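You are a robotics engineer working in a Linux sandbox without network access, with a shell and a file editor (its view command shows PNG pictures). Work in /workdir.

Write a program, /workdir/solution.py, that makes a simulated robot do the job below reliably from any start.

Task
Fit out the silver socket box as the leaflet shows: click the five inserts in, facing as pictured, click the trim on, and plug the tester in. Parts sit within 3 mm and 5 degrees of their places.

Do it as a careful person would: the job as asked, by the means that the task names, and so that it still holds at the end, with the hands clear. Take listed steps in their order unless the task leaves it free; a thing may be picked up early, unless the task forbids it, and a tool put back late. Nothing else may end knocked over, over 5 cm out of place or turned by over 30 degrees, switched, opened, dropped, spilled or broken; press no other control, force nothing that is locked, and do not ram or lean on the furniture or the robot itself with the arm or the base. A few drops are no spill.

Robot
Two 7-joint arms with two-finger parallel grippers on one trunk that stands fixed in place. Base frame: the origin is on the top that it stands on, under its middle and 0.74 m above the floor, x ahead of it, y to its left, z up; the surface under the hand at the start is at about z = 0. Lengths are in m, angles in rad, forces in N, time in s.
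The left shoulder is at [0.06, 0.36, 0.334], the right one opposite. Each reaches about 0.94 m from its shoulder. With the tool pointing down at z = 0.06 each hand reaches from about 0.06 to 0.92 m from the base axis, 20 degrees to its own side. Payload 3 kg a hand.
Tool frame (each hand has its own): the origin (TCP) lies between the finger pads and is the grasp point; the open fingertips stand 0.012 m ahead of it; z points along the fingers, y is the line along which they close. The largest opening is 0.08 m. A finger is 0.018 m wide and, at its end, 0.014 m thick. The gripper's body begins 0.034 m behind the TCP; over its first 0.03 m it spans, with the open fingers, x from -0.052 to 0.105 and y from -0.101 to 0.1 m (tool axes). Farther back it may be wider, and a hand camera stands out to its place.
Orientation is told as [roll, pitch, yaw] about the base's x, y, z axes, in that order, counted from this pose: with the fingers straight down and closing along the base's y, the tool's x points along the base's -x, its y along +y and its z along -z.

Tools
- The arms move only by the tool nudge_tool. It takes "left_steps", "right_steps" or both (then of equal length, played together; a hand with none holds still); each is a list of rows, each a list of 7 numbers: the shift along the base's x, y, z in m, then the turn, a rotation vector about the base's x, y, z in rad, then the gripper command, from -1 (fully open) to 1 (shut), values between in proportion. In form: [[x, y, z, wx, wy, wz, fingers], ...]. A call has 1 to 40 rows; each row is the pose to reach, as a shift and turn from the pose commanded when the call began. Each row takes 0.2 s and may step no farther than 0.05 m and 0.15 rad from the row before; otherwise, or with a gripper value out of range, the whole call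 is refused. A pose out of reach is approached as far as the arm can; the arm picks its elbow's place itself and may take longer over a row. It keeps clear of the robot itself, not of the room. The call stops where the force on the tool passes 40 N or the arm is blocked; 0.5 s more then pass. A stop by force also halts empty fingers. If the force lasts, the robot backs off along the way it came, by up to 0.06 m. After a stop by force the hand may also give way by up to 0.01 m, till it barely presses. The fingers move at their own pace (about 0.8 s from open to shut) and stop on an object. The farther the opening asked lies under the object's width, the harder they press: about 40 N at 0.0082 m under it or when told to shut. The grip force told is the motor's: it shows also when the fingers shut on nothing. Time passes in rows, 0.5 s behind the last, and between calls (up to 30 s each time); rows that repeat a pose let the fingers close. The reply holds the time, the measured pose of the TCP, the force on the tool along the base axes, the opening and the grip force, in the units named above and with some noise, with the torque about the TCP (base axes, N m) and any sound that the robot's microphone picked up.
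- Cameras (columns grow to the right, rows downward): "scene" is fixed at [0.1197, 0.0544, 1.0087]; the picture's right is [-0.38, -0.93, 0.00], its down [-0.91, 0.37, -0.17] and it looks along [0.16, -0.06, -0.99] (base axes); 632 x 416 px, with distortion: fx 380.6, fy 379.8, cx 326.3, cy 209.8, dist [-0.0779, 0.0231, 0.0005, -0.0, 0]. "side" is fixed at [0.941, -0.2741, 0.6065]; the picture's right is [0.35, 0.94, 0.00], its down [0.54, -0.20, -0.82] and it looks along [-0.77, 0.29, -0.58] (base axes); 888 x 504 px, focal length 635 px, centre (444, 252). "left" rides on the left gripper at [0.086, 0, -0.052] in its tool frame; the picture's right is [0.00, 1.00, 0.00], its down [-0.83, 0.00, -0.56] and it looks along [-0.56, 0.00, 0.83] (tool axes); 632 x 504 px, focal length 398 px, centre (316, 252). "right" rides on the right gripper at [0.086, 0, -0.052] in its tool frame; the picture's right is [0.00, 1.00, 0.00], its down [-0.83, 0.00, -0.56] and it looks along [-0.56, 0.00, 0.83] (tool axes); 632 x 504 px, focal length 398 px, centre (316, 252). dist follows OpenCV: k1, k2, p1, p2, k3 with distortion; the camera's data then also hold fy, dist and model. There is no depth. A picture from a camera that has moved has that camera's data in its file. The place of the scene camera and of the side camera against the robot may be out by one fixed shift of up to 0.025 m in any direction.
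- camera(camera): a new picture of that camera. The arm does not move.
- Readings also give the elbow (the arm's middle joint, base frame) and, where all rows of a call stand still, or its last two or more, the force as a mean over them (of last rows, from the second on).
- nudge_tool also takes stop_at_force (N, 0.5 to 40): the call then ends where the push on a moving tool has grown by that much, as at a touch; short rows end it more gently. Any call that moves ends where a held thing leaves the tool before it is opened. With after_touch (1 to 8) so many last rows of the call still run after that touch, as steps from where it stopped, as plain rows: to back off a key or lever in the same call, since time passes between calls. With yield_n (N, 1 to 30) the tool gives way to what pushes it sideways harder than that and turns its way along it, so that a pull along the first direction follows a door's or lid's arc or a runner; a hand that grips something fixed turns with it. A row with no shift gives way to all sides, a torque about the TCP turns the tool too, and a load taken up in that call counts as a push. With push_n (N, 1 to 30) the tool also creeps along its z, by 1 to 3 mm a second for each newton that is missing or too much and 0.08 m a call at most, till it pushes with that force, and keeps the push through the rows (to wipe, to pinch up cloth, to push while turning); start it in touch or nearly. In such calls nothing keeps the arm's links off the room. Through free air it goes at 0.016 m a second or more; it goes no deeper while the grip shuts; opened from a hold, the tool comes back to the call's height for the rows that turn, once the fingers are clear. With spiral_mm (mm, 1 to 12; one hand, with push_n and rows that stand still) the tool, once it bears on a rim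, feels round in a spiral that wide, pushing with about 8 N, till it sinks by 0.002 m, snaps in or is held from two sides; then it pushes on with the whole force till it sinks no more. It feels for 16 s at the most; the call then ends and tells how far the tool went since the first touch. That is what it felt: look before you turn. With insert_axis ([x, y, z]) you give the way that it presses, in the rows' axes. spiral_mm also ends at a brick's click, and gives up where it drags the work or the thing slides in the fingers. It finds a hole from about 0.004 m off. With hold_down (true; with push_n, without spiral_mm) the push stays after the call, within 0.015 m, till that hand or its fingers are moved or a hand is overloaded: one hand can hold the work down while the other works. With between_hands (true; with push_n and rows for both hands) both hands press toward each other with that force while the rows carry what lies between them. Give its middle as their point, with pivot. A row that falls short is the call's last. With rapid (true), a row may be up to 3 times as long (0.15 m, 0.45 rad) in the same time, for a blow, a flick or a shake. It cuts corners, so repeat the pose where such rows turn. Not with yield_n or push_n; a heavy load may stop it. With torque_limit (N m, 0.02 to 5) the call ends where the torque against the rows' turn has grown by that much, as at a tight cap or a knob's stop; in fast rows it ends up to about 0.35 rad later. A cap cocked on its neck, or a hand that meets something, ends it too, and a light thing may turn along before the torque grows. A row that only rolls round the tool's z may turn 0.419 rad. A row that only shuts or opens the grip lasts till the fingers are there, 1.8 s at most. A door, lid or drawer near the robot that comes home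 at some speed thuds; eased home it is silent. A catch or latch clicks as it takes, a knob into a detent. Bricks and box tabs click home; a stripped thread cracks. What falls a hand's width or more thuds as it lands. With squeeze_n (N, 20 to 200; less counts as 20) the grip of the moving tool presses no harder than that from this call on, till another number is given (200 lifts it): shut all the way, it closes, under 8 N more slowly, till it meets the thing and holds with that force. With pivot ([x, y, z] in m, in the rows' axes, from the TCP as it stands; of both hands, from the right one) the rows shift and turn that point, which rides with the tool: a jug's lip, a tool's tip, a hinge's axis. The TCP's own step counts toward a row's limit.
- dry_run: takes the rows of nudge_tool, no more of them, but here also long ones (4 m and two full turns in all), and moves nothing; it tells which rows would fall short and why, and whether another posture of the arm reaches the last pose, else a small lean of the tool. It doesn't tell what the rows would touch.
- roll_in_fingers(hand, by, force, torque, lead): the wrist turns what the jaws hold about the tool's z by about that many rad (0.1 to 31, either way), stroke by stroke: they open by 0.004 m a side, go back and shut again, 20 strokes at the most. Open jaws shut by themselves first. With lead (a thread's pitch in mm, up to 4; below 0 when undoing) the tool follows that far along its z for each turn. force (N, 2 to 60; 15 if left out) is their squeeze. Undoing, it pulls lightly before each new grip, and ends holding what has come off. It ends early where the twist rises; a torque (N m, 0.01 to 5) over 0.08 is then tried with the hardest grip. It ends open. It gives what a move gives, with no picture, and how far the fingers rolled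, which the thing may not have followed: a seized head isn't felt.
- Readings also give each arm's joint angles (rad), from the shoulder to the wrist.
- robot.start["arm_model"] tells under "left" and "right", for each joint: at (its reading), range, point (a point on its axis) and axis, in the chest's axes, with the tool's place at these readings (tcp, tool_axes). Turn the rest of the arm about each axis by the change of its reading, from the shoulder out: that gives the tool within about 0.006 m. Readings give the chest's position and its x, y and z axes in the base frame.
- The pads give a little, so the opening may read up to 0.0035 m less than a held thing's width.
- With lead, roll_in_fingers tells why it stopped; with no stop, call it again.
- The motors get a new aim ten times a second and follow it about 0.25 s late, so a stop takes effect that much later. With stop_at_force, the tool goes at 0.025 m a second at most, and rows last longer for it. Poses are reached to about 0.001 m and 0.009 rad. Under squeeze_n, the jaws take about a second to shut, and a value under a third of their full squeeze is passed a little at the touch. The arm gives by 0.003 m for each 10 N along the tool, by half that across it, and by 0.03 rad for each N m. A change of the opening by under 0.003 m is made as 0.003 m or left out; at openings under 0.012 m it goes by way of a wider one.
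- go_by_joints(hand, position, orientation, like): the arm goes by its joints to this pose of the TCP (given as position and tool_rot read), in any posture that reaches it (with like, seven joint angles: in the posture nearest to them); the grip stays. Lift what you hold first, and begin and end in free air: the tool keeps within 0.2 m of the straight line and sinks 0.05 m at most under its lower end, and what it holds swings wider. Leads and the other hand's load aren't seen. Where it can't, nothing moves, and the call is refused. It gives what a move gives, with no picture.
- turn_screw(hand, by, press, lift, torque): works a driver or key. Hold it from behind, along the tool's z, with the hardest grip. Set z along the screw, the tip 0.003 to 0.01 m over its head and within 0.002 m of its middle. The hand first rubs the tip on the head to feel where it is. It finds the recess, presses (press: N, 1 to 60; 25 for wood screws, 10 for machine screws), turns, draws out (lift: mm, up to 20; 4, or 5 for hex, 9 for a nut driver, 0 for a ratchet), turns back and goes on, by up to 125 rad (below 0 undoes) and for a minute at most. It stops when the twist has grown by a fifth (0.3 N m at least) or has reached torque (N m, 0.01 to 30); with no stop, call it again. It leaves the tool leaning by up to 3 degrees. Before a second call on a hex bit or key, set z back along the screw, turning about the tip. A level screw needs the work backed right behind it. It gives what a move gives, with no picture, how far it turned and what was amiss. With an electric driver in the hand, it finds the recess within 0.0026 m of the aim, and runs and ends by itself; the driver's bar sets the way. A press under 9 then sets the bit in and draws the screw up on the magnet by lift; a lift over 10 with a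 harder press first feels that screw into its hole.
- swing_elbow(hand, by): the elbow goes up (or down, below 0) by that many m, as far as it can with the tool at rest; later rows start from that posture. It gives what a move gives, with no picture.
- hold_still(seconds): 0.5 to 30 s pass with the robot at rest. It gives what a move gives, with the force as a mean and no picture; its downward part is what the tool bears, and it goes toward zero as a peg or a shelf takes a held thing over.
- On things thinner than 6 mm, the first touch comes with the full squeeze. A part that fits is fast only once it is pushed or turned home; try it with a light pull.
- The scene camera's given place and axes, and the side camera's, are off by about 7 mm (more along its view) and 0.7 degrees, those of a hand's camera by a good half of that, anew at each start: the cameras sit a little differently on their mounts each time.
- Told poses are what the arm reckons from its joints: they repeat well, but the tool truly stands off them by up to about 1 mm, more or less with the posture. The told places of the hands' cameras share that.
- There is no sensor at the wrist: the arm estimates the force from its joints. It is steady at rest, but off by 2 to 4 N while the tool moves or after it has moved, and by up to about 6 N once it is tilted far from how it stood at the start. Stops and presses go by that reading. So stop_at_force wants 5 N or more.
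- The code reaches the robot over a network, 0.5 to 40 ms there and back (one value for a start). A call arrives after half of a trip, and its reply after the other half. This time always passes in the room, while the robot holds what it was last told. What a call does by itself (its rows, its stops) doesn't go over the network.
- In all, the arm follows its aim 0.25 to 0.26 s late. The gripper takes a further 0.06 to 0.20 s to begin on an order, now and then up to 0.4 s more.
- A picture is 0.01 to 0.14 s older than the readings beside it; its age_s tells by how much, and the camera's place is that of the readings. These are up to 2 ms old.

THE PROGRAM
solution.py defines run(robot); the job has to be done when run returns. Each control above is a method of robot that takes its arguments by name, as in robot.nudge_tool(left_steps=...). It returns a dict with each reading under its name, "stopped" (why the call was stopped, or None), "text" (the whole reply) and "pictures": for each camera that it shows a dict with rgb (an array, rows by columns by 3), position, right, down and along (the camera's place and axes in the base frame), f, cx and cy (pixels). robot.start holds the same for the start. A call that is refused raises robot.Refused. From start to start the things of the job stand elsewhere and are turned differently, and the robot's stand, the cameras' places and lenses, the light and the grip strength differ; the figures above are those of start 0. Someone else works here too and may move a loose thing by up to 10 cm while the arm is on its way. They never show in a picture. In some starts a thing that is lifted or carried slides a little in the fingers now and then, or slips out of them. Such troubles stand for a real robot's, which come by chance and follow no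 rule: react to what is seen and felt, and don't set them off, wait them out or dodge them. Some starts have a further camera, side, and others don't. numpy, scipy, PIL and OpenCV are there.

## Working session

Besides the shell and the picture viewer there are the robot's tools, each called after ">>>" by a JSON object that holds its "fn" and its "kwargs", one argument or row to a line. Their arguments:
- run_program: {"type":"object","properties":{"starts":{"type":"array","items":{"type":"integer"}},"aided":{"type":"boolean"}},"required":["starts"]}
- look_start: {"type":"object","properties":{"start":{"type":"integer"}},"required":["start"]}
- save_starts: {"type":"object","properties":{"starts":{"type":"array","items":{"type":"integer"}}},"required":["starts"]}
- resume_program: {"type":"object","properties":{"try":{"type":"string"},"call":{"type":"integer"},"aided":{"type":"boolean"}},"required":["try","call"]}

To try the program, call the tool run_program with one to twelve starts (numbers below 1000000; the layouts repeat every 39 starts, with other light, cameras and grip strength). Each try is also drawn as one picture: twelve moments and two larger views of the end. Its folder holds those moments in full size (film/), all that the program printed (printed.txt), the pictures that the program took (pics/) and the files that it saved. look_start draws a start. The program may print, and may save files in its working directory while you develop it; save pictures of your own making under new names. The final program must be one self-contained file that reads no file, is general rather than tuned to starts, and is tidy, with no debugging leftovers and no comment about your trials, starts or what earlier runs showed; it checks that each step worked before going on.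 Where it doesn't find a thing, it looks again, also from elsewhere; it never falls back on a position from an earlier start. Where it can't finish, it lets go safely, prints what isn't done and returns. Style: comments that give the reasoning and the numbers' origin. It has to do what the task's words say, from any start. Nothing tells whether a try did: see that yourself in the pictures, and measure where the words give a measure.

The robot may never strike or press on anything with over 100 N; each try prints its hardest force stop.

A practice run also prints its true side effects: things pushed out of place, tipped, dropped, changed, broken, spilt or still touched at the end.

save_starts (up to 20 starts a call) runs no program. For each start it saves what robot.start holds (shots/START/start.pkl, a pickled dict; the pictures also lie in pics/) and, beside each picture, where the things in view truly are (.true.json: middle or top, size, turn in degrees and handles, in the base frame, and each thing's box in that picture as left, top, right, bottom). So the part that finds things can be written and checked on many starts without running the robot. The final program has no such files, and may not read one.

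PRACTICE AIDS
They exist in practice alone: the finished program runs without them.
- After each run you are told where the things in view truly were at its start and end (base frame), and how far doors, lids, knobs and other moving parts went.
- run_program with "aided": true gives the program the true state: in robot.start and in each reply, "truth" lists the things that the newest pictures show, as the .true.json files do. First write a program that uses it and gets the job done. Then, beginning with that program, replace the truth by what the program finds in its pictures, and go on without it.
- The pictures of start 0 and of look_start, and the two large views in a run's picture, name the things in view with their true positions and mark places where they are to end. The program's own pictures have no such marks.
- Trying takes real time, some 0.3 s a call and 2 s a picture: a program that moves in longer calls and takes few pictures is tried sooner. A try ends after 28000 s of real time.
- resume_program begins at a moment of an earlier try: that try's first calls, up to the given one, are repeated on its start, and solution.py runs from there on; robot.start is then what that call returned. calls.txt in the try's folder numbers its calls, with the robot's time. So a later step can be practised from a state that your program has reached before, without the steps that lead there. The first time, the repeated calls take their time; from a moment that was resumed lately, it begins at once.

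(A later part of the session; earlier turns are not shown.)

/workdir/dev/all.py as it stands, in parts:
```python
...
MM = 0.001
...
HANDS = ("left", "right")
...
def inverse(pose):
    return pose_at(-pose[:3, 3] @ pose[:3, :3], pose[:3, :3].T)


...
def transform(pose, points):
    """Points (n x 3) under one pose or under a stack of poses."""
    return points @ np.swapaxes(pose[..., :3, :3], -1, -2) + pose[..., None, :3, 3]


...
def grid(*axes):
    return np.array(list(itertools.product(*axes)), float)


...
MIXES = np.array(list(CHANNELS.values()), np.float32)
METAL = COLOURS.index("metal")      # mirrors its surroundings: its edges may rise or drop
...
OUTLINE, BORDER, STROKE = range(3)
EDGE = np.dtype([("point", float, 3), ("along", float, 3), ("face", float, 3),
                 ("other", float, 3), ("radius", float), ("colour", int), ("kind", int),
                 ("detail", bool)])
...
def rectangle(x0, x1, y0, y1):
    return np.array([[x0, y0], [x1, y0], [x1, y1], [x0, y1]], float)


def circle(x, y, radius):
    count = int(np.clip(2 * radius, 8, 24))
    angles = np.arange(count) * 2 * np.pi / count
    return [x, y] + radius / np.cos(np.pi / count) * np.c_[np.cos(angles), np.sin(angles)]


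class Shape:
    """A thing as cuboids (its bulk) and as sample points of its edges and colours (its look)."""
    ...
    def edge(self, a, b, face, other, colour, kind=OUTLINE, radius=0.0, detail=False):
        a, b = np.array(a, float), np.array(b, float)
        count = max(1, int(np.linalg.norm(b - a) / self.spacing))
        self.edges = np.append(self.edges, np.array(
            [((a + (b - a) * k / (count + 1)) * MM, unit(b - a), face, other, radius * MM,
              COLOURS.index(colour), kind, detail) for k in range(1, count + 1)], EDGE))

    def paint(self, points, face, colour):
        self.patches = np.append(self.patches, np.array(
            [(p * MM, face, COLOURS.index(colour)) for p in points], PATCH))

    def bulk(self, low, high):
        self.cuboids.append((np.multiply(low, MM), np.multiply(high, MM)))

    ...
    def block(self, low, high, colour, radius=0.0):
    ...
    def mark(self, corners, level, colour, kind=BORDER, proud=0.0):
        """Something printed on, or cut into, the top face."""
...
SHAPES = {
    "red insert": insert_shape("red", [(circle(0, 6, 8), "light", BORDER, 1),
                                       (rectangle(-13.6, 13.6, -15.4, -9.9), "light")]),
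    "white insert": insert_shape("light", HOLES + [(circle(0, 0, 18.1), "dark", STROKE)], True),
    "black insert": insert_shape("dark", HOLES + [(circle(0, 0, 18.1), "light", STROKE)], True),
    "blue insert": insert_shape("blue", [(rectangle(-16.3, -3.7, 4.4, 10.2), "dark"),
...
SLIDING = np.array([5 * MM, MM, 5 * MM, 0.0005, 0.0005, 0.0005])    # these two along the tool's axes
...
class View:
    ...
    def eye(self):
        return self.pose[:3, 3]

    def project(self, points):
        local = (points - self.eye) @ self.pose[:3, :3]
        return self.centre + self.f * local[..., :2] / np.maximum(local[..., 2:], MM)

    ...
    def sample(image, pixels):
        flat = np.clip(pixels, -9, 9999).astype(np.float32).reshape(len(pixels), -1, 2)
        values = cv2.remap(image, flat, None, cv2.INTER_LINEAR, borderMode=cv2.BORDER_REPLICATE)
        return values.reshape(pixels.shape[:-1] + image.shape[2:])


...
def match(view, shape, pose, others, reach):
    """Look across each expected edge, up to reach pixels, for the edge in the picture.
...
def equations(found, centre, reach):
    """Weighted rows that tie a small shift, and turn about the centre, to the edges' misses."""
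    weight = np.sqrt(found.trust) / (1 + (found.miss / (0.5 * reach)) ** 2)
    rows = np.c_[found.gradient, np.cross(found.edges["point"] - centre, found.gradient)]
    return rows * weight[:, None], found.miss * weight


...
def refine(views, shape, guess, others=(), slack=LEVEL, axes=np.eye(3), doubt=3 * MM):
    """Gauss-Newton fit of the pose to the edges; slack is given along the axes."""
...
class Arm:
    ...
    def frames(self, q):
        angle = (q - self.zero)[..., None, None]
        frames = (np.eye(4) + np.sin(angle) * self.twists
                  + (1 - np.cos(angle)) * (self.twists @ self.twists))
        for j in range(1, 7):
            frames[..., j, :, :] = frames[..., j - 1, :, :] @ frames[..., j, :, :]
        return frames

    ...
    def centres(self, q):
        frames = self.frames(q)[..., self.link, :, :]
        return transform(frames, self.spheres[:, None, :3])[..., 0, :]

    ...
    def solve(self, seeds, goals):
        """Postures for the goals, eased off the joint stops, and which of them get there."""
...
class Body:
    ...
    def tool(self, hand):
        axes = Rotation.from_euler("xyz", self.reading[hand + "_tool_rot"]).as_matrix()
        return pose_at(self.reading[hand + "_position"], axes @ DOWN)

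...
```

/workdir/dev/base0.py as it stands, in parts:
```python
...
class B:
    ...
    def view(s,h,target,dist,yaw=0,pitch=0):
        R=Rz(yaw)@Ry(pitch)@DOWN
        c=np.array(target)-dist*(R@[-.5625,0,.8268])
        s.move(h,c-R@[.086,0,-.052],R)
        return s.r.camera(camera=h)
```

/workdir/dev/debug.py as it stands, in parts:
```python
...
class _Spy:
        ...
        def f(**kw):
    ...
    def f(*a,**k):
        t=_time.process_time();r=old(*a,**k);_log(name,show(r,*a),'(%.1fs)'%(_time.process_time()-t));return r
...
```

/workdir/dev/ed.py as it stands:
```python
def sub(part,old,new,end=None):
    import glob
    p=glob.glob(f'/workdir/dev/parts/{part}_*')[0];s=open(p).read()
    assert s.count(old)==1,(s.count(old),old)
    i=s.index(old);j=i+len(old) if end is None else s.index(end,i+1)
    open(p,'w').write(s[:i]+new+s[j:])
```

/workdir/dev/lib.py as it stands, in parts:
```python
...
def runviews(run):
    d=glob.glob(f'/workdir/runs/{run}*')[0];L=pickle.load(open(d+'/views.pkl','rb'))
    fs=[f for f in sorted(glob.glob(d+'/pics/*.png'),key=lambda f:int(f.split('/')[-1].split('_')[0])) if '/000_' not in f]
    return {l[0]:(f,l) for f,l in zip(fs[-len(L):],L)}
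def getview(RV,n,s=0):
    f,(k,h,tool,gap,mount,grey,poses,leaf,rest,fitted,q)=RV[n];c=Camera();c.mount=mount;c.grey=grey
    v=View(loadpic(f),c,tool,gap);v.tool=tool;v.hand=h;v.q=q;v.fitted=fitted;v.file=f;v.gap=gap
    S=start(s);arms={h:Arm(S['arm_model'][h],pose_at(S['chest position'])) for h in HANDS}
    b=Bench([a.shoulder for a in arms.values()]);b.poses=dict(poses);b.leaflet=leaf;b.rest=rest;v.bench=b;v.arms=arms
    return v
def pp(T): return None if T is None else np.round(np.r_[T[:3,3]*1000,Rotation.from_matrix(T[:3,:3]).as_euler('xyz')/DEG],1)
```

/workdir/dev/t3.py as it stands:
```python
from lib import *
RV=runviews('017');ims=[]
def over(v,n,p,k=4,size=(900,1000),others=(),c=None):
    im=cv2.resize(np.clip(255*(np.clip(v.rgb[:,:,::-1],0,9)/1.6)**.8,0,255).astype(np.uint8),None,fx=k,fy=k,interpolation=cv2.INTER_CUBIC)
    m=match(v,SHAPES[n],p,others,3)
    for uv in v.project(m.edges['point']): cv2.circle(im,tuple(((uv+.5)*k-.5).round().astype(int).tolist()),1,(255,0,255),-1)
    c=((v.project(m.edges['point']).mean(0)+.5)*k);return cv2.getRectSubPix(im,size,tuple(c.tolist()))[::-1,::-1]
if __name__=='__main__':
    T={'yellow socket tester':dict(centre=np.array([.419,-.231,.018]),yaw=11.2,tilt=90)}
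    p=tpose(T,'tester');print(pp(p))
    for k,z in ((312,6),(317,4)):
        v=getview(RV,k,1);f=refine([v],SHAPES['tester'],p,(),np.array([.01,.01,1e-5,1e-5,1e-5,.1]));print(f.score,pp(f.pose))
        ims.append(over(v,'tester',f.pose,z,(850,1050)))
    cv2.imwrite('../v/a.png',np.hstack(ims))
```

```bash
cd /workdir/dev && cat > t5.py <<'E'
from t3 import *
import re
np.set_printoptions(precision=3,suppress=True,linewidth=220)
Q=[]
for d in glob.glob('../runs/01[79]*'):
    L=pickle.load(open(d+'/views.pkl','rb'));calls=[l.split()[3] for l in open(d+'/calls.txt') if l[0].isdigit()]
    Q+=[l[-1][l[1]] for l in L if calls[l[0]-2]=='go_by_joints']
Q=np.array(Q);RV=runviews(f'019_start3');a=getview(RV,246,3).arms['left']
print(len(Q),np.sort(Q-a.low,0)[:3],np.sort(a.high-Q,0)[:3],a.high,sep='\n')
ims=[]
for k in (244,246,248,250):
    if k in RV:
        v=getview(RV,k,3);ims.append(np.clip(255*(np.clip(v.rgb[::-1,::-1,::-1],0,9)/1.6)**.6,0,255).astype(np.uint8))
cv2.imwrite('../v/a.png',np.vstack([np.hstack(ims[:2]),np.hstack(ims[2:])]))
E
python t5.py
```

```text
150
[[1.635 0.499 1.047 0.998 1.684 0.808 0.574]
 [1.93  0.623 1.209 1.064 1.705 0.855 0.611]
 [1.932 0.625 1.234 1.293 1.721 0.88  0.953]]
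[[0.097 0.674 0.893 0.051 1.529 1.251 0.18 ]
 [0.099 0.773 0.897 0.066 1.55  1.251 0.201]
 [0.101 0.866 0.902 0.155 1.574 1.251 0.269]]
[2.862 1.728 2.862 3.037 2.862 3.124 2.077]
```

View /workdir/v/a.png

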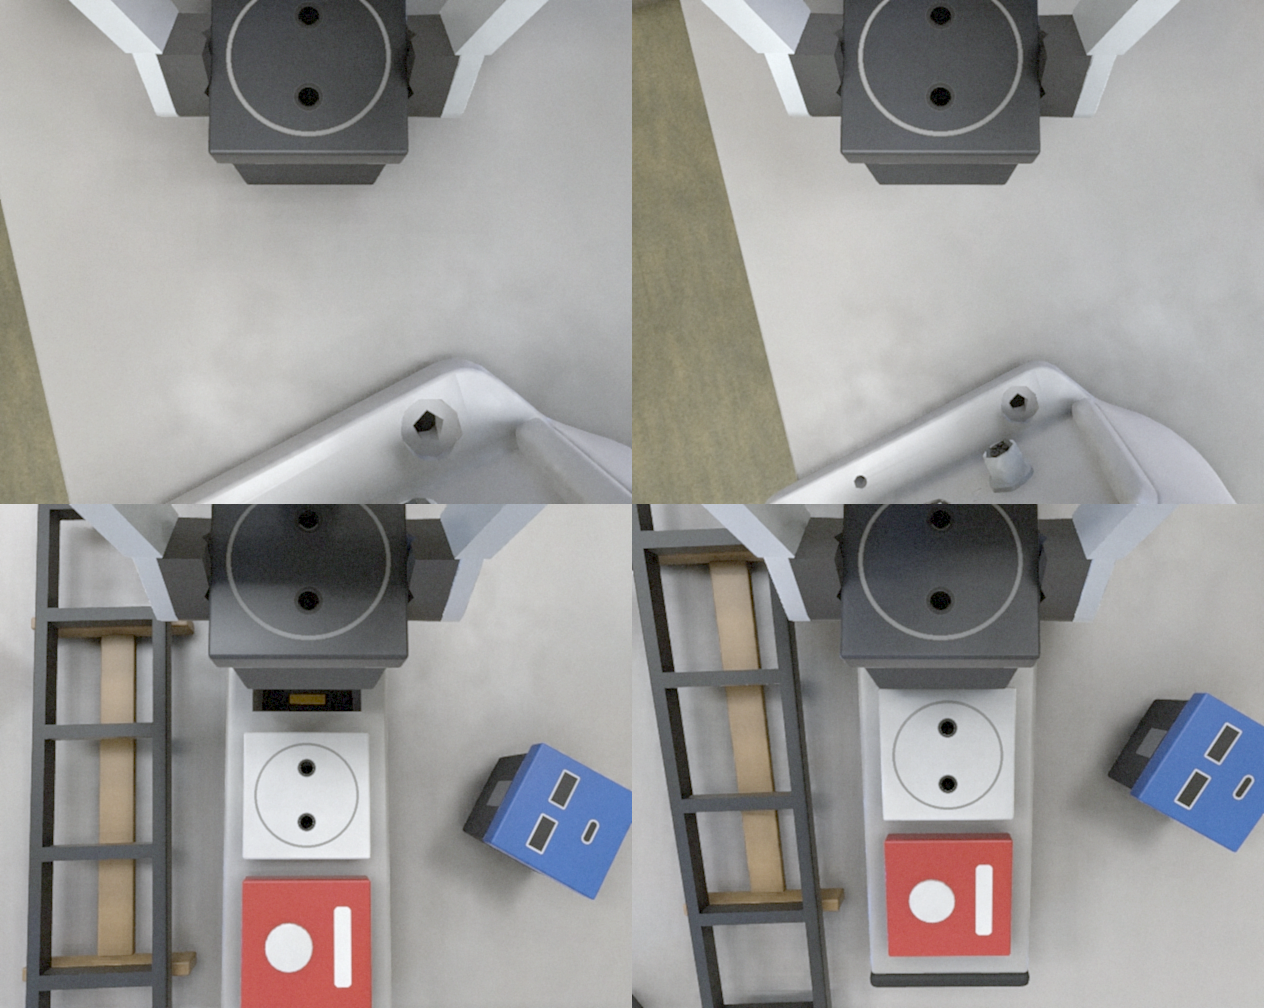

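```bash
cd /workdir/dev && cat > t5.py <<'E'
from t3 import *
np.set_printoptions(precision=3,suppress=True,linewidth=220)
Q=[]
for d in glob.glob('../runs/01[79]*'):
    L=pickle.load(open(d+'/views.pkl','rb'));calls=[l.split()[3] for l in open(d+'/calls.txt') if l[0].isdigit()]
    Q+=[l[-1][l[1]] for l in L if calls[l[0]-2]=='go_by_joints' or calls[l[0]-3]=='go_by_joints']
Q=np.array(Q);RV=runviews(f'019_start3');a=getview(RV,246,3).arms['left']
Q=Q[Q[:,3]>2.76];Q=np.vstack([Q[np.argsort(Q[:,3])],[-1.14,.85,1.58,2.83,-1.31,.82,-3.11]])
for q in Q:
    c=a.centres(q);r=a.spheres[:,3];D=np.linalg.norm(c[:,None]-c,axis=-1)-r-r[:,None]
    print(q,D[a.link==4][:,a.link<=1].min(1)[[0,1,2,6]],transform(inverse(a.frames(q)[1]),c[20:21])-a.shoulder)
E
python t5.py
```

```text
[ 0.435  0.072 -0.117  2.761  0.024  0.311  1.876] [0.058 0.08  0.103 0.186] [[ 0.29  -0.077  0.03 ]]
[ 0.527  0.068 -0.208  2.763  0.056  0.309  1.841] [0.058 0.08  0.103 0.18 ] [[ 0.296 -0.05   0.029]]
[ 0.068  0.012  0.264  2.768 -0.017  0.36   0.424] [0.058 0.08  0.102 0.175] [[ 0.239 -0.179  0.027]]
[-0.073 -0.25   1.058  2.784  0.593  0.524  1.497] [0.057 0.078 0.1   0.125] [[ 0.04  -0.292  0.004]]
[ 0.721 -0.042  0.152  2.784 -0.099  0.456 -0.602] [0.057 0.078 0.1   0.177] [[ 0.253 -0.148  0.024]]
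[-0.077 -0.251  1.063  2.786  0.585  0.527  1.506] [0.057 0.078 0.099 0.124] [[ 0.039 -0.291  0.004]]
[ 0.934 -0.044 -0.07   2.787 -0.12   0.459 -0.599] [0.057 0.078 0.099 0.179] [[ 0.279 -0.089  0.024]]
[ 0.017 -0.239  0.949  2.787  0.489  0.578  0.787] [0.057 0.078 0.099 0.129] [[ 0.071 -0.285  0.007]]
[ 1.225  0.084 -0.864  2.787  0.204  0.304  1.574] [0.057 0.078 0.099 0.133] [[0.26  0.137 0.01 ]]
[ 0.023 -0.239  0.942  2.789  0.496  0.574  0.782] [0.057 0.078 0.099 0.129] [[ 0.073 -0.284  0.007]]
[ 0.579 -0.049  0.295  2.793 -0.073  0.454 -0.627] [0.057 0.078 0.098 0.165] [[ 0.228 -0.181  0.02 ]]
[ 0.843 -0.047  0.021  2.793 -0.108  0.456 -0.606] [0.057 0.078 0.098 0.177] [[ 0.268 -0.113  0.022]]
[ 0.735 -0.051  0.129  2.794 -0.089  0.457 -0.63 ] [0.057 0.077 0.098 0.175] [[ 0.254 -0.141  0.022]]
[ 0.134 -0.216  0.792  2.796  0.267  0.588 -0.37 ] [0.057 0.077 0.098 0.134] [[ 0.114 -0.267  0.01 ]]
[ 0.18  -0.209  0.744  2.8    0.244  0.583 -0.351] [0.057 0.077 0.097 0.135] [[ 0.126 -0.26   0.01 ]]
[-1.087  0.962  1.567  2.803 -1.344  0.997 -3.067] [0.057 0.077 0.097 0.109] [[-0.103 -0.269 -0.018]]
[-1.087  0.974  1.567  2.803 -1.349  1.011 -3.065] [0.057 0.077 0.097 0.109] [[-0.103 -0.269 -0.018]]
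[-1.089  0.976  1.571  2.805 -1.349  1.014 -3.063] [0.057 0.076 0.096 0.108] [[-0.104 -0.268 -0.019]]
[-1.087  0.942  1.571  2.805 -1.335  0.983 -3.068] [0.057 0.076 0.096 0.108] [[-0.104 -0.268 -0.019]]
[-1.089  0.955  1.571  2.806 -1.342  0.991 -3.067] [0.057 0.076 0.096 0.108] [[-0.103 -0.268 -0.019]]
[-1.089  0.948  1.571  2.806 -1.339  0.988 -3.067] [0.057 0.076 0.096 0.108] [[-0.103 -0.268 -0.019]]
[-1.091  0.958  1.573  2.806 -1.344  0.997 -3.065] [0.057 0.076 0.096 0.108] [[-0.104 -0.267 -0.019]]
[-1.089  0.904  1.574  2.808 -1.316  0.948 -3.075] [0.056 0.076 0.096 0.107] [[-0.104 -0.267 -0.02 ]]
[-1.089  0.883  1.58   2.808 -1.302  0.932 -3.081] [0.056 0.076 0.096 0.107] [[-0.106 -0.266 -0.02 ]]
[-1.089  0.923  1.571  2.808 -1.328  0.965 -3.07 ] [0.056 0.076 0.096 0.107] [[-0.103 -0.267 -0.02 ]]
[-1.093  0.857  1.583  2.808 -1.283  0.908 -3.094] [0.056 0.076 0.096 0.107] [[-0.106 -0.266 -0.02 ]]
[ 0.691 -0.035  0.183  2.813  0.021  0.361 -0.71 ] [0.056 0.076 0.095 0.166] [[ 0.241 -0.151  0.017]]
[ 1.377 -0.675 -1.562  2.813 -1.178  0.745 -0.836] [0.056 0.076 0.095 0.106] [[ 0.11   0.263 -0.02 ]]
[ 0.988 -0.072 -0.127  2.815 -0.035  0.401 -0.686] [0.056 0.075 0.095 0.169] [[ 0.275 -0.071  0.016]]
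[-1.096  0.815  1.592  2.815 -1.262  0.873 -3.098] [0.056 0.075 0.095 0.105] [[-0.108 -0.263 -0.022]]
[-1.129  0.764  1.642  2.82  -1.187  0.84  -3.143] [0.056 0.075 0.094 0.104] [[-0.12  -0.255 -0.025]]
[ 0.878 -0.061 -0.016  2.822  0.     0.382 -0.714] [0.056 0.075 0.094 0.167] [[ 0.264 -0.1    0.015]]
[-0.368 -0.787  1.353  2.824  1.108  0.967  0.276] [0.056 0.075 0.094 0.104] [[-0.042 -0.278 -0.015]]
[ 0.621 -0.068  0.258  2.824  0.035  0.382 -0.716] [0.056 0.075 0.094 0.158] [[ 0.227 -0.167  0.013]]
[ 0.696 -0.066  0.173  2.826  0.038  0.379 -0.74 ] [0.056 0.074 0.093 0.162] [[ 0.239 -0.147  0.013]]
[-0.318 -0.67   1.295  2.848  0.908  0.834 -0.908] [0.055 0.072 0.09  0.098] [[-0.025 -0.272 -0.018]]
[ 2.754 -1.229 -1.653  2.855 -1.072  1.463  1.047] [0.055 0.072 0.089 0.093] [[ 0.082  0.257 -0.032]]
[ 2.765 -1.098 -1.627  2.871 -1.005  1.372  0.967] [0.054 0.07  0.086 0.087] [[ 0.088  0.25  -0.034]]
[ 2.763 -1.103 -1.628  2.876 -1.018  1.375  0.965] [0.054 0.07  0.085 0.086] [[ 0.087  0.248 -0.035]]
[ 2.761 -1.105 -1.625  2.878 -1.019  1.374  0.972] [0.054 0.07  0.085 0.085] [[ 0.088  0.247 -0.035]]
[-0.047 -0.38   0.991  2.882  0.747  0.578  1.306] [0.054 0.069 0.085 0.097] [[ 0.055 -0.257 -0.015]]
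[ 0.771 -0.14  -0.014  2.908 -0.138  0.424 -0.688] [0.053 0.067 0.08  0.14 ] [[ 0.238 -0.091 -0.005]]
[ 0.829 -0.162 -0.073  2.934 -0.045  0.372 -0.777] [0.052 0.064 0.076 0.131] [[ 0.235 -0.074 -0.01 ]]
[ 0.991 -0.717  0.166  2.971  0.417  1.431  0.387] [0.051 0.06  0.07  0.118] [[ 0.2   -0.12  -0.018]]
[ 1.133 -0.703  0.016  2.974  0.346  1.391  0.463] [0.05  0.06  0.07  0.118] [[ 0.215 -0.089 -0.018]]
[ 1.642 -0.785 -0.56   2.976  0.024  1.309  0.778] [0.05  0.06  0.069 0.091] [[ 0.228  0.039 -0.023]]
[ 1.66  -0.808 -0.574  2.986  0.012  1.311  0.799] [0.05  0.059 0.068 0.087] [[ 0.224  0.042 -0.025]]
[-1.14  0.85  1.58  2.83 -1.31  0.82 -3.11] [0.056 0.074 0.093 0.1  ] [[-0.102 -0.259 -0.024]]
```

```bash
cd /workdir/dev
cat > t5.py <<'E'
from t3 import *
ims=[]
for s in (0,3,4,7,11,14):
    RV=runviews(f'019_start{s}');k=sorted(RV)[5];v=getview(RV,k,s)
    im=np.clip(255*(np.clip(v.rgb[:,:,::-1],0,9)/1.6)**.6,0,255).astype(np.uint8);z=3
    im=cv2.resize(im,None,fx=z,fy=z,interpolation=cv2.INTER_CUBIC)
    for p in grid((-9,9),(40,50,54),(-5,12)):
        uv=v.project(transform(v.tool,p[None]*MM))[0];cv2.circle(im,tuple(((uv+.5)*z-.5).round().astype(int).tolist()),2,(0,0,255) if p[0]>0 else (255,0,0),-1)
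    c=(v.project(transform(v.tool,np.array([[0,.048,0]])))[0]+.5)*z
    ims.append(cv2.getRectSubPix(im,(520,460),tuple(c.tolist()))[::-1,::-1])
cv2.imwrite('../v/a.png',np.vstack([np.hstack(ims[:3]),np.hstack(ims[3:])]))
E
python t5.py; grep -h calibrate ../runs/019*/log.txt
```

```text
calibrate 3 0.91 [300.5 -25.   42.1  -0.    0.1 -89.8] mount [ 2.3 -1.7 -1.   0.  -0.1 -0.1] (1.0s)
calibrate 3 0.87 [300.1 -25.1  42.1  -0.    0.1 -90.6] mount [-1.3 -2.6  0.2 -0.4  0.   0. ] (0.9s)
calibrate 3 0.85 [300.5 -25.   41.9  -0.   -0.  -90.1] mount [-1.8 -3.9  1.2  0.1  0.1  0.1] (0.9s)
calibrate 3 0.89 [299.6 -25.2  41.9  -0.   -0.  -90.4] mount [-3.1 -6.7 -8.5  0.1  0.   0.1] (0.9s)
calibrate 3 0.86 [300.4 -24.5  41.7  -0.   -0.2 -90.1] mount [-0.5 -1.9 -6.5 -0.3 -0.4 -0.2] (0.9s)
calibrate 3 0.90 [300.  -24.9  41.7  -0.   -0.2 -89.6] mount [-3.6  2.6 -9.1  0.1 -0.4 -0.2] (0.9s)
calibrate 3 0.76 [299.2 -24.1  42.1  -0.   -0.1 -89.9] mount [ 0.2 -4.1 -1.4 -0.2 -0.3 -0.1] (0.9s)
calibrate 3 0.87 [299.7 -25.4  42.1  -0.   -0.1 -90.4] mount [-3.1 -2.1 -0.5  0.2  0.1  0.1] (0.9s)
calibrate 3 0.90 [300.1 124.4  42.   -0.    0.1 -89.5] mount [ 5.7  1.7  4.7 -0.1  0.1 -0.1] (0.9s)
calibrate 3 0.88 [300.3 125.1  42.   -0.    0.1 -90. ] mount [-5.8 -0.  -3.  -0.6  0.1  0.2] (1.0s)
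calibrate 3 0.84 [299.8  74.7  42.1   0.    0.1 -89.9] mount [-0.1  0.9  8.9  0.2 -0.1 -0.1] (0.9s)
calibrate 3 0.86 [299.8  73.8  42.1  -0.    0.1 -90. ] mount [ 2.2 -2.2 -9.9 -0.  -0.  -0.1] (1.0s)
```

View /workdir/v/a.png

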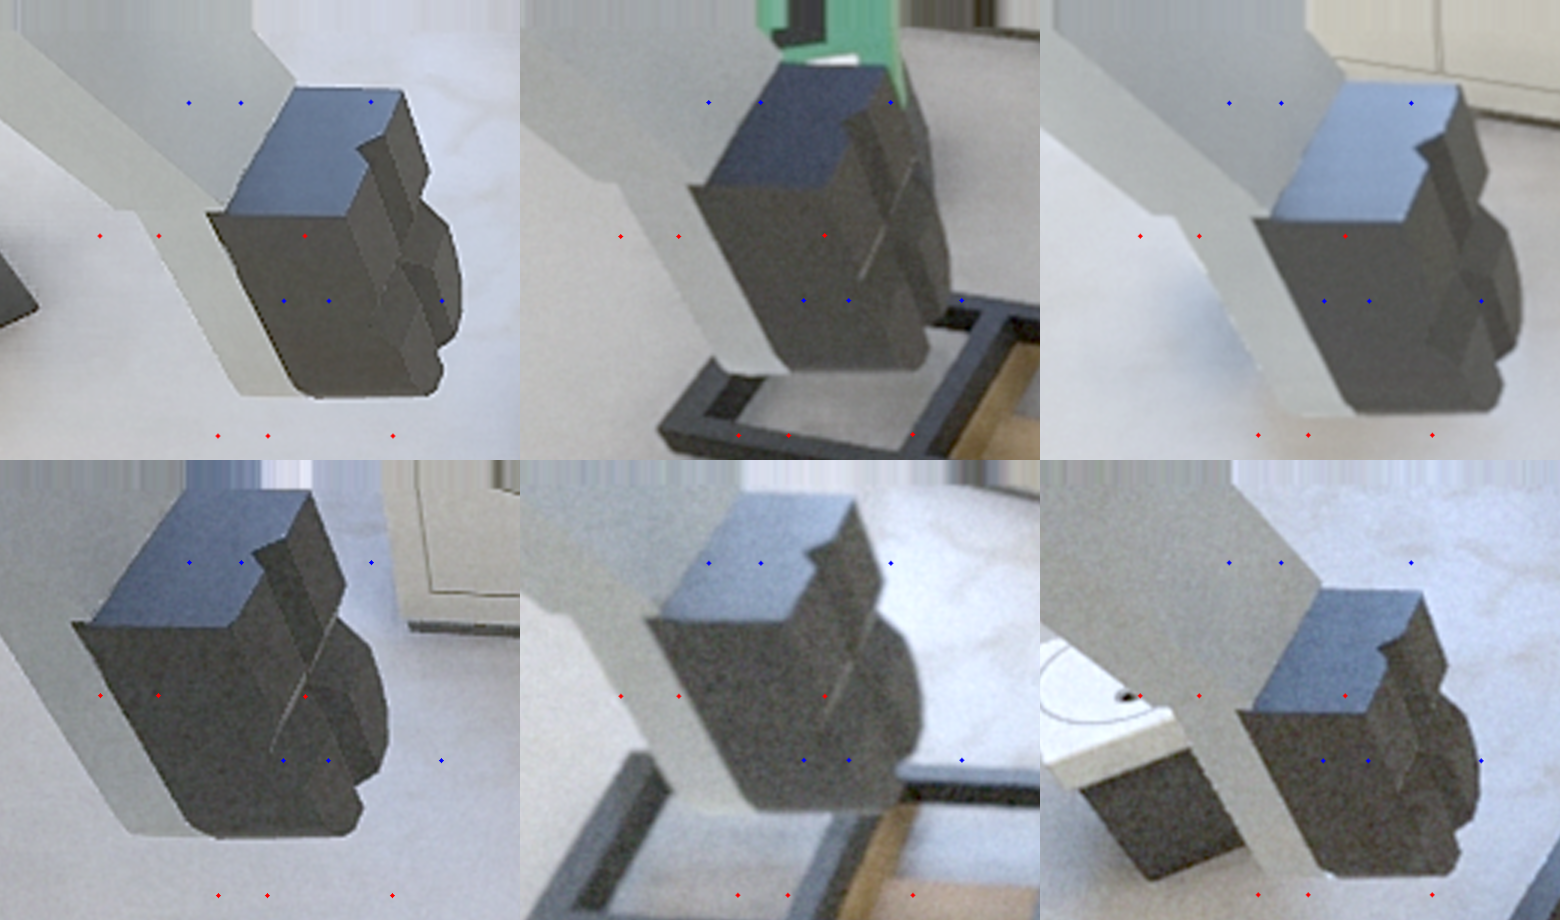

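```bash
cd /workdir/dev && python - <<'E'
from ed import sub
sub('c','''    profile = (view.sample(view.rgb, strips)''','''    profile = cv2.GaussianBlur(view.sample(view.rgb, strips).mean(2), (11, 1), 1.4)
    slopes = np.gradient(profile, 0.5, axis=1)
    drop = -(slopes * MIXES[edges["colour"]][:, None]).sum(2)
    response = np.where((edges["kind"] == STROKE)[:, None], np.gradient(drop, 0.5, axis=1),
                        np.where((edges["colour"] == METAL)[:, None],
                                 np.sqrt((slopes ** 2).mean(2)), drop))
''','    before, here, after')
E
cat > t5.py <<'E'
from t3 import *
def pads(yb,ze):
    s=Shape('dark',spacing=1.5)
    s.bulk((-1,-1,-1),(1,1,1));s.cuboids=[(np.array([0,0,1.]),np.array([.01,.01,1.01]))]
    for g in (1,-1):
        s.edge((8.7,g*yb,-7),(8.7,g*yb,7),X,g*Y,'dark',BORDER);s.edge((8.7,g*41.5,ze),(8.7,g*50,ze),X,Z,'dark',BORDER)
        s.paint(grid([8.7],g*np.array([43,48]),[-5,0,5]),X,'dark')
    return s
R=[]
for s in (0,3,4,7,11,14):
    RV=runviews(f'019_start{s}');L=[RV[k][1] for k in sorted(RV)]
    for h in HANDS:
        ms=[l[4] for l in L[10:] if l[1]==h]
        if not ms: continue
        o=[]
        for l in L[:10]:
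            if l[1]==h:
                v=getview(RV,l[0],s);v.camera.mount=ms[-1];f=refine([v],pads(50.5,8.7),v.tool,(),np.array([.01,.01,.01,1e-4,1e-4,1e-4]),doubt=2*MM)
                o.append(np.r_[pp(inverse(v.tool)@f.pose)[:3],f.score])
        print(s,h,np.median(o,0),np.std(o,0).round(2));R.append(np.median(o,0))
print(np.mean(R,0),np.std(R,0))
E
python t5.py
```

```text
0 left [0. 0. 0. 0.] [0. 0. 0. 0.]
0 right [0. 0. 0. 0.] [0. 0. 0. 0.]
3 left [0. 0. 0. 0.] [0. 0. 0. 0.]
3 right [0. 0. 0. 0.] [0. 0. 0. 0.]
4 left [0. 0. 0. 0.] [0. 0. 0. 0.]
4 right [0. 0. 0. 0.] [0. 0. 0. 0.]
7 left [0. 0. 0. 0.] [0. 0. 0. 0.]
7 right [0. 0. 0. 0.] [0. 0. 0. 0.]
11 left [0. 0. 0. 0.] [0. 0. 0. 0.]
11 right [0. 0. 0. 0.] [0. 0. 0. 0.]
14 left [0. 0. 0. 0.] [0. 0. 0. 0.]
14 right [0. 0. 0. 0.] [0. 0. 0. 0.]
[0. 0. 0. 0.] [0. 0. 0. 0.]
```

```bash
cd /workdir/dev && sed -i 's/v.camera.mount=ms\[-1\];/v.camera.mount=ms[-1];v.fingers=[];/' t5.py && python t5.py
```

```text
0 left [-1.7    -0.5     1.5     0.8147] [0.21 0.12 0.23 0.02]
0 right [-1.7     0.1     2.5     0.9244] [0.14 0.12 0.16 0.  ]
3 left [-1.7   -0.2    2.1    0.901] [0.18 0.16 0.22 0.02]
3 right [-1.      0.4     2.4     0.9317] [0.09 0.19 0.21 0.  ]
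4 left [-1.6     0.      2.      0.9291] [0.16 0.1  0.12 0.01]
4 right [-1.4    -0.5     1.3     0.8924] [0.08 0.1  0.2  0.02]
7 left [-1.5    -0.5     2.1     0.9298] [0.15 0.15 0.15 0.01]
7 right [-1.5    -0.2     2.1     0.9294] [0.41 0.21 0.05 0.01]
11 left [-1.7     0.      2.      0.8871] [0.16 0.17 0.19 0.02]
11 right [-1.5     0.      2.2     0.9262] [0.21 0.29 0.19 0.01]
14 left [-1.4     0.5     2.1     0.8363] [0.18 0.28 0.13 0.  ]
14 right [-1.8     0.9     2.7     0.9187] [0.11 0.16 0.15 0.01]
[-1.5417 -0.      2.0833  0.9017] [0.206  0.4143 0.3693 0.0374]
```

```bash
cd /workdir/dev && cat > held.py <<'E'
from t3 import *
import re,copy
def heldviews(runs):
    """sequences of in-hand views: (name,[views]) ; first is on the bench"""
    out=[]
    for d in sorted(sum([glob.glob(f'/workdir/runs/{r}*') for r in runs],[])):
        run=d.split('/')[-1];s=int(run.split('start')[1]);RV=runviews(run+'/../'+run if 0 else run);L=open(d+'/log.txt').read();cur=None
        for m in re.finditer(r'(next_move)|#(\d+) camera \w+\n(?:       true.*\n)*find_held ([a-z ]+) 0',L):
            if m[1]: cur=None;continue
            if cur is None: cur=(m[3],[]);out.append(cur)
            v=getview(RV,int(m[2]),0);v.id=f'{run}#{m[2]}';cur[1].append(v)
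    return out
def anyedge(s):
    s=copy.copy(s);s.edges=s.edges.copy();s.edges['colour'][s.edges['kind']==OUTLINE]=METAL;return s
E
sed -i "s#d=glob.glob(f'/workdir/runs/{run}\*')\[0\]#d=sorted(glob.glob(f'/workdir/runs/{run}*'))[0]#" lib.py
cat > t6.py <<'E'
from held import *
from numpy.lib import recfunctions as rf
H=heldviews(['017','019'])
def base(c,p,marks):
    s=Shape(c,spacing=2.3);s.block((-22.5,-22.5,p['pb']),(22.5,22.5,19),c,radius=p['r']);s.block((-p['bx'],-p['by'],p['bz']),(p['bx'],p['by'],11),'dark',radius=.8)
    for cs,*l in marks: s.mark(cs,19,*l)
    return anyedge(s)
B=dict(pb=11,r=.8,bx=20.25,by=20.25,bz=-19)
def sock(c,o): return lambda p:base(c,p,[(circle(x,0,p['hr']),'dark',BORDER,p['hz']) for x in(-p['hx'],p['hx'])]+[(circle(0,0,p['rr']),o,STROKE,p['rz'])])
M={'red insert':(lambda p:base('red',p,[(circle(0,p['cy'],p['cr']),'light',BORDER,p['cz']),(rectangle(-p['w'],p['w'],p['y0'],p['y1']),'light',BORDER,p['z'])]),dict(B,cy=6,cr=8.1,cz=1,w=13.6,y0=-15.4,y1=-9.9,z=0)),
'white insert':(sock('light','dark'),dict(B,hr=3.1,hx=9.5,hz=0,rr=18.1,rz=0)),
'black insert':(sock('dark','light'),dict(B,hr=2.4,hx=9.5,hz=0,rr=18.1,rz=0)),
'blue insert':(lambda p:base('blue',p,[(rectangle(-p['x1'],-p['x0'],p['y0'],p['y1']),'light',STROKE,p['z']),(rectangle(p['x0'],p['x1'],p['y0'],p['y1']),'light',STROKE,p['z']),(rectangle(-p['cx'],p['cx'],p['c0'],p['c1']),'light',STROKE,p['z'])]),dict(B,x0=3.4,x1=16.7,y0=4.1,y1=10.5,cx=4.4,c0=-10.7,c1=-7.2,z=0)),
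'green insert':(lambda p:base('green',p,[(rectangle(-p['w'],p['w'],p['y0'],p['y1']),'light',BORDER,p['z']),(np.array([[-p['a'],p['t']],[-p['a'],p['m']],[-p['b'],p['m']],[-p['b'],p['n']],[p['b'],p['n']],[p['b'],p['m']],[p['a'],p['m']],[p['a'],p['t']]]),'dark',BORDER,p['z'])]),dict(B,w=14.1,y0=9.8,y1=17.3,a=7.1,t=2.7,m=-9,b=3.1,n=-13.2,z=0))}
def tag(s):
    e=np.zeros(len(s.edges),EDGE.descr+[('id',int)])
    for k in EDGE.names: e[k]=s.edges[k]
    e['id']=np.arange(len(e));s.edges=e;return s
for n,(mk,p) in M.items():
    V=[]
    for m,vs in H:
        if m!=n: continue
        h=inverse(vs[0].tool)@refine([vs[0]],SHAPES[n],vs[0].bench.poses[n],(),SLIDING,vs[0].tool[:3,:3]).pose
        V+=[[v,v.tool@h] for v in vs[:2]]
    K=list(p);p0=dict(p)
    for it in range(5):
        s=tag(mk(p));D=[]
        for k in K:
            t=mk({**p,k:p[k]+1e-5});D.append(((t.edges['point']-s.edges['point'])/1e-5,(t.edges['radius']-s.edges['radius'])/1e-5))
        A=np.eye(len(K))/.5**2;b=A@np.array([p0[k]-p[k] for k in K]);res=[]
        for it_ in V:
            v,g=it_;P=refine([v],s,g,(),np.array([.005,.005,.005,.003,.003,.003]),doubt=MM).pose;m=match(v,s,P,(),3);r,w=equations(m,P[:3,3],2);res+=list(m.miss[m.trust>.9])
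            wt=np.sqrt(m.trust)/(1+m.miss**2)
            J=np.array([((d[m.edges['id']]+dr[m.edges['id'],None]*m.edges['other'])*m.gradient).sum(1) for d,dr in D]).T*wt[:,None]
            Pm=np.eye(len(w))-r@np.linalg.solve(r.T@r+np.diag([0,0,0]+[1/.003**2]*3),r.T);A+=J.T@Pm@J*4;b+=J.T@Pm@w*4
        st=np.linalg.solve(A,b);p={k:p[k]+x for k,x in zip(K,st)}
    print(n,len(V),'med %.2f'%np.median(np.abs(res)),' '.join('%s=%.2f(%.2f)'%(k,p[k],e) for k,e in zip(K,np.sqrt(np.diag(np.linalg.inv(A))))))
E
python t6.py
```

```text
red insert 16 med 0.33 pb=11.25(0.03) r=0.40(0.01) bx=20.23(0.02) by=20.14(0.02) bz=-18.29(0.04) cy=6.16(0.04) cr=9.32(0.04) cz=0.55(0.02) w=14.01(0.08) y0=-16.23(0.10) y1=-11.39(0.11) z=-0.09(0.03)
white insert 14 med 0.17 pb=10.80(0.02) r=0.86(0.01) bx=20.32(0.02) by=20.35(0.01) bz=-18.91(0.02) hr=3.21(0.02) hx=9.51(0.02) hz=0.26(0.01) rr=18.21(0.01) rz=0.21(0.01)
black insert 16 med 0.17 pb=11.13(0.03) r=0.83(0.01) bx=20.38(0.02) by=20.36(0.01) bz=-18.83(0.03) hr=2.12(0.02) hx=9.51(0.02) hz=0.12(0.02) rr=18.09(0.01) rz=0.33(0.02)
blue insert 10 med 0.14 pb=10.88(0.03) r=0.73(0.01) bx=20.29(0.02) by=20.40(0.02) bz=-18.94(0.04) x0=3.35(0.02) x1=16.70(0.02) y0=3.79(0.03) y1=10.23(0.03) cx=4.42(0.04) c0=-10.83(0.04) c1=-7.37(0.04) z=0.22(0.03)
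green insert 10 med 0.31 pb=10.80(0.03) r=0.72(0.01) bx=20.43(0.02) by=20.25(0.02) bz=-18.77(0.04) w=14.37(0.03) y0=9.82(0.02) y1=18.39(0.07) a=7.26(0.02) t=2.90(0.03) m=-8.87(0.04) b=3.25(0.03) n=-13.67(0.09) z=0.28(0.02)
```

```bash
cd /workdir/dev && cat > t7.py <<'E'
src=open('t6.py').read();exec(src[:src.index('for n,(mk,p)')])
ims=[]
for n in('red insert','green insert'):
    SHAPES['x']=M[n][0](M[n][1])
    for m,vs in [h for h in H if h[0]==n][1:3]:
        v=vs[0];P=refine([v],SHAPES['x'],v.bench.poses[n],(),SLIDING,v.tool[:3,:3]).pose;ims.append(over(v,'x',P,4,(880,760)))
cv2.imwrite('../v/a.png',np.vstack([np.hstack(ims[:2]),np.hstack(ims[2:])]))
E
sed -i 's/,1,(255,0,255),-1)/,2,(255,0,255),-1)/' t3.py; python t7.py
```

```text
(no output)
```

View /workdir/v/a.png

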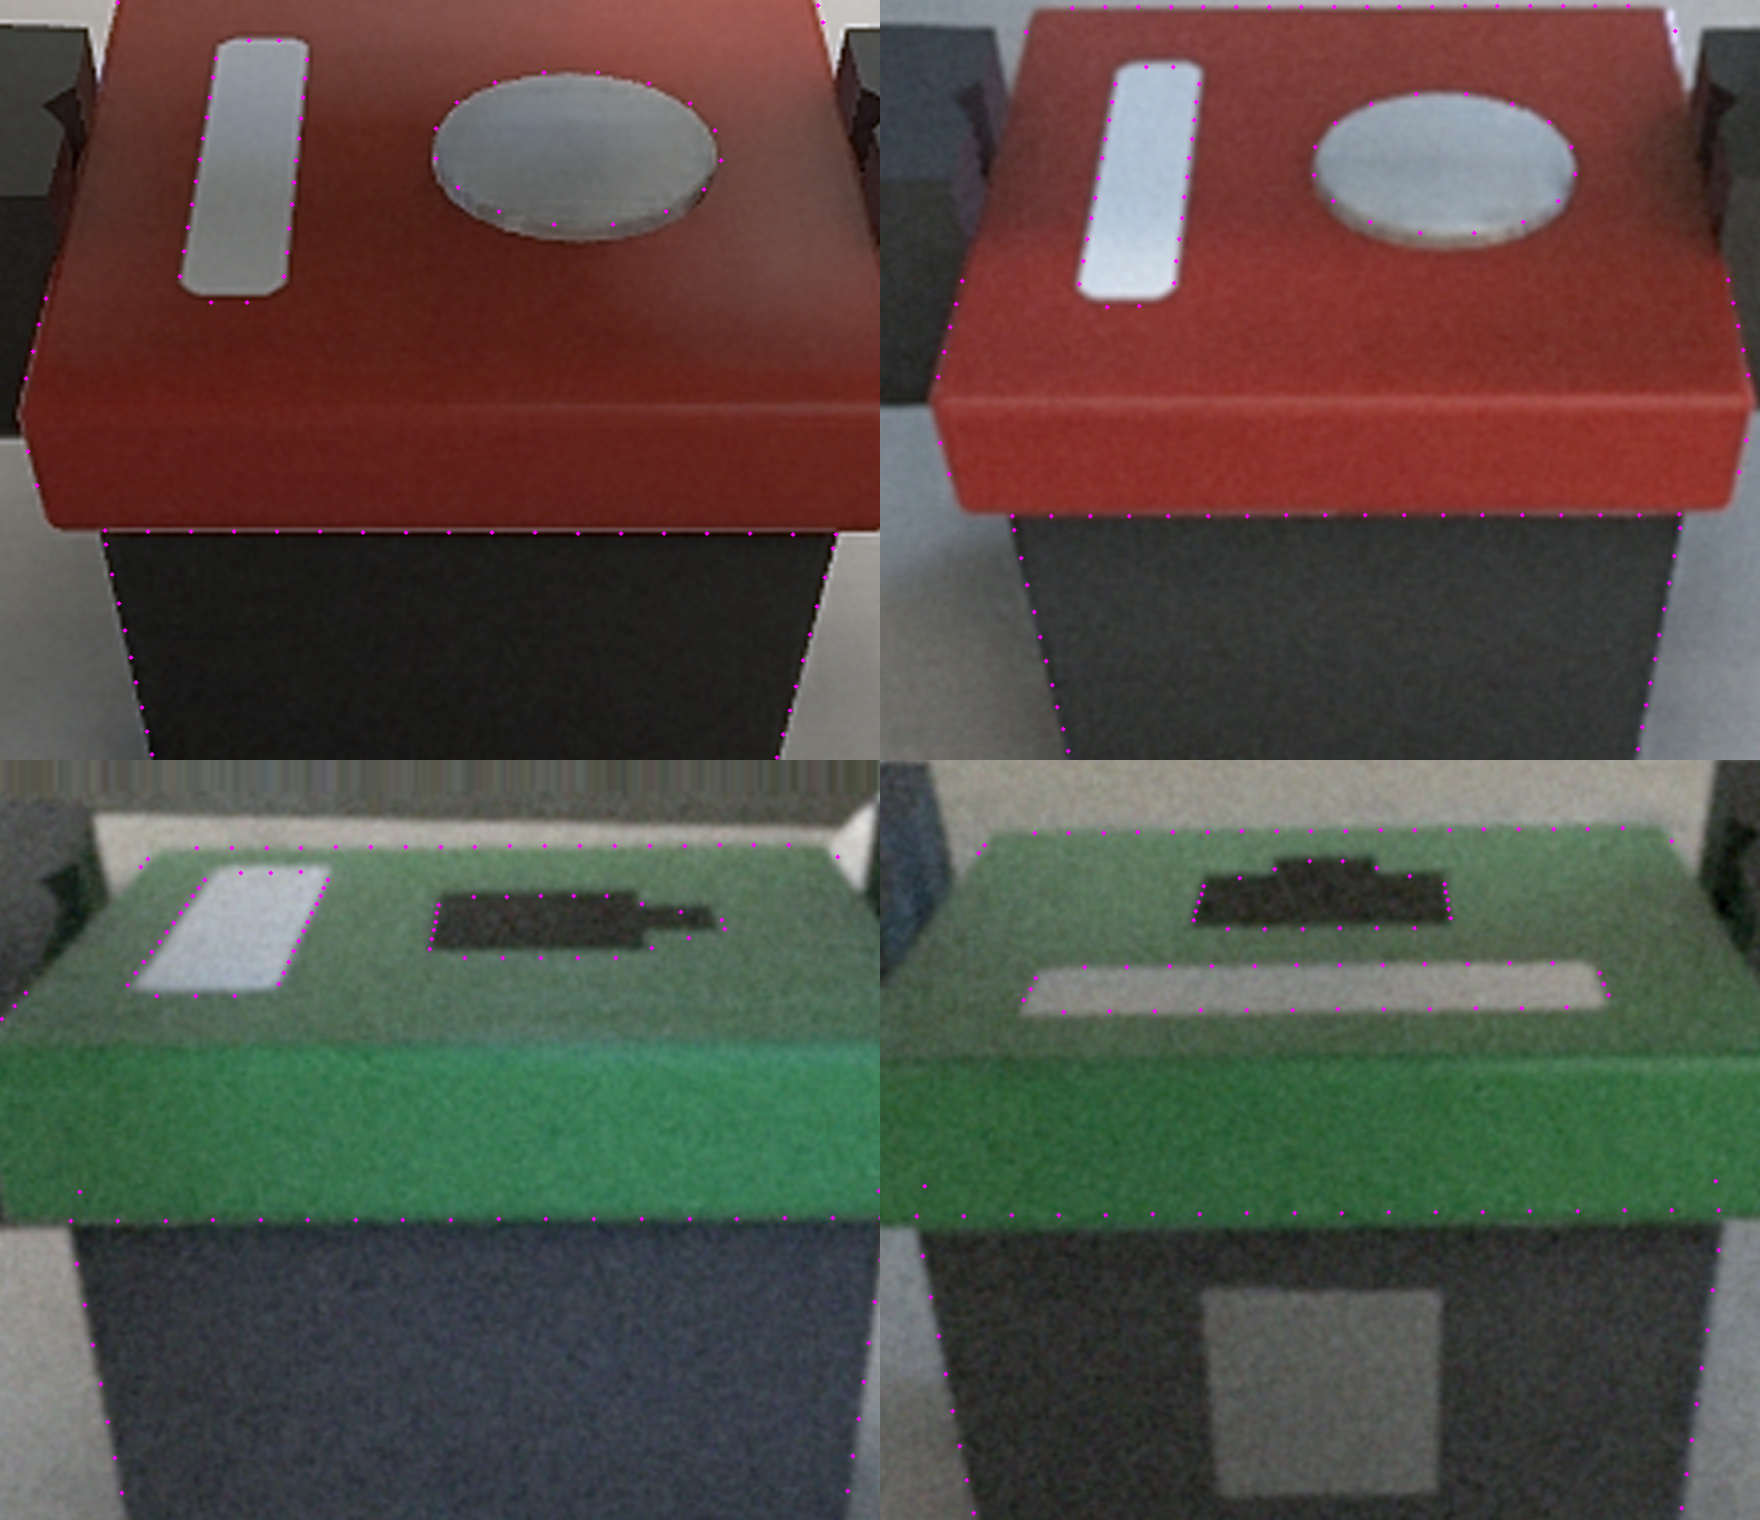

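```bash
cd /workdir/dev && sed -i "s/^B=dict.*/B=dict(pb=10.85,r=.8,bx=20.35,by=20.35,bz=-18.9)/; s/K=list(p);/K=[k for k in p if k not in B and k!='z'];p['z']=.25;/; s/        st=np.linalg.solve(A,b);/        print(np.median(np.abs(res)).round(2),np.array([p[k] for k in K]).round(2));st=np.linalg.solve(A,b);/; s/^for n,(mk,p) in M.items():/for n,(mk,p) in [(k,M[k]) for k in ('red insert','green insert')]:/" t6.py && python t6.py
```

```text
0.23 [  6.    8.1   1.   13.6 -15.4  -9.9]Traceback (most recent call last):
  File "/workdir/dev/t6.py", line 27, in <module>
    s=tag(mk(p));D=[]
          ~~^^^
  File "/workdir/dev/t6.py", line 10, in <lambda>
    M={'red insert':(lambda p:base('red',p,[(circle(0,p['cy'],p['cr']),'light',BORDER,p['cz']),(rectangle(-p['w'],p['w'],p['y0'],p['y1']),'light',BORDER,p['z'])]),dict(B,cy=6,cr=8.1,cz=1,w=13.6,y0=-15.4,y1=-9.9,z=0)),
                                                                                                                                                         ~^^^^^
KeyError: 'z'
```

```bash
cd /workdir/dev && sed -i "s/p={k:p\[k\]+x for k,x in zip(K,st)}/p={**p,**{k:p[k]+x for k,x in zip(K,st)}}/" t6.py && python t6.py
```

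```text
0.23 [  6.    8.1   1.   13.6 -15.4  -9.9]
0.32 [  6.02   8.27   0.89  13.65 -15.55 -10.07]
0.27 [  6.05   8.5    0.82  13.74 -15.81 -10.4 ]
0.2 [  6.08   8.69   0.65  14.04 -16.19 -10.8 ]
0.16 [  6.1    8.85   0.51  14.55 -16.72 -10.83]
red insert 16 med 0.16 cy=6.13(0.03) cr=9.06(0.03) cz=0.45(0.02) w=14.60(0.18) y0=-16.65(0.17) y1=-10.99(0.20)
0.24 [ 14.1   9.8  17.3   7.1   2.7  -9.    3.1 -13.2]
0.23 [ 14.11   9.81  17.46   7.1    2.72  -8.92   3.11 -13.27]
0.23 [ 14.13   9.81  17.66   7.1    2.73  -8.83   3.13 -13.35]
0.23 [ 14.16   9.82  17.87   7.1    2.76  -8.76   3.15 -13.42]
0.24 [ 14.19   9.83  18.06   7.09   2.8   -8.72   3.19 -13.44]
green insert 10 med 0.24 w=14.24(0.03) y0=9.84(0.02) y1=18.28(0.05) a=7.09(0.02) t=2.87(0.03) m=-8.68(0.04) b=3.25(0.03) n=-13.48(0.09)
```

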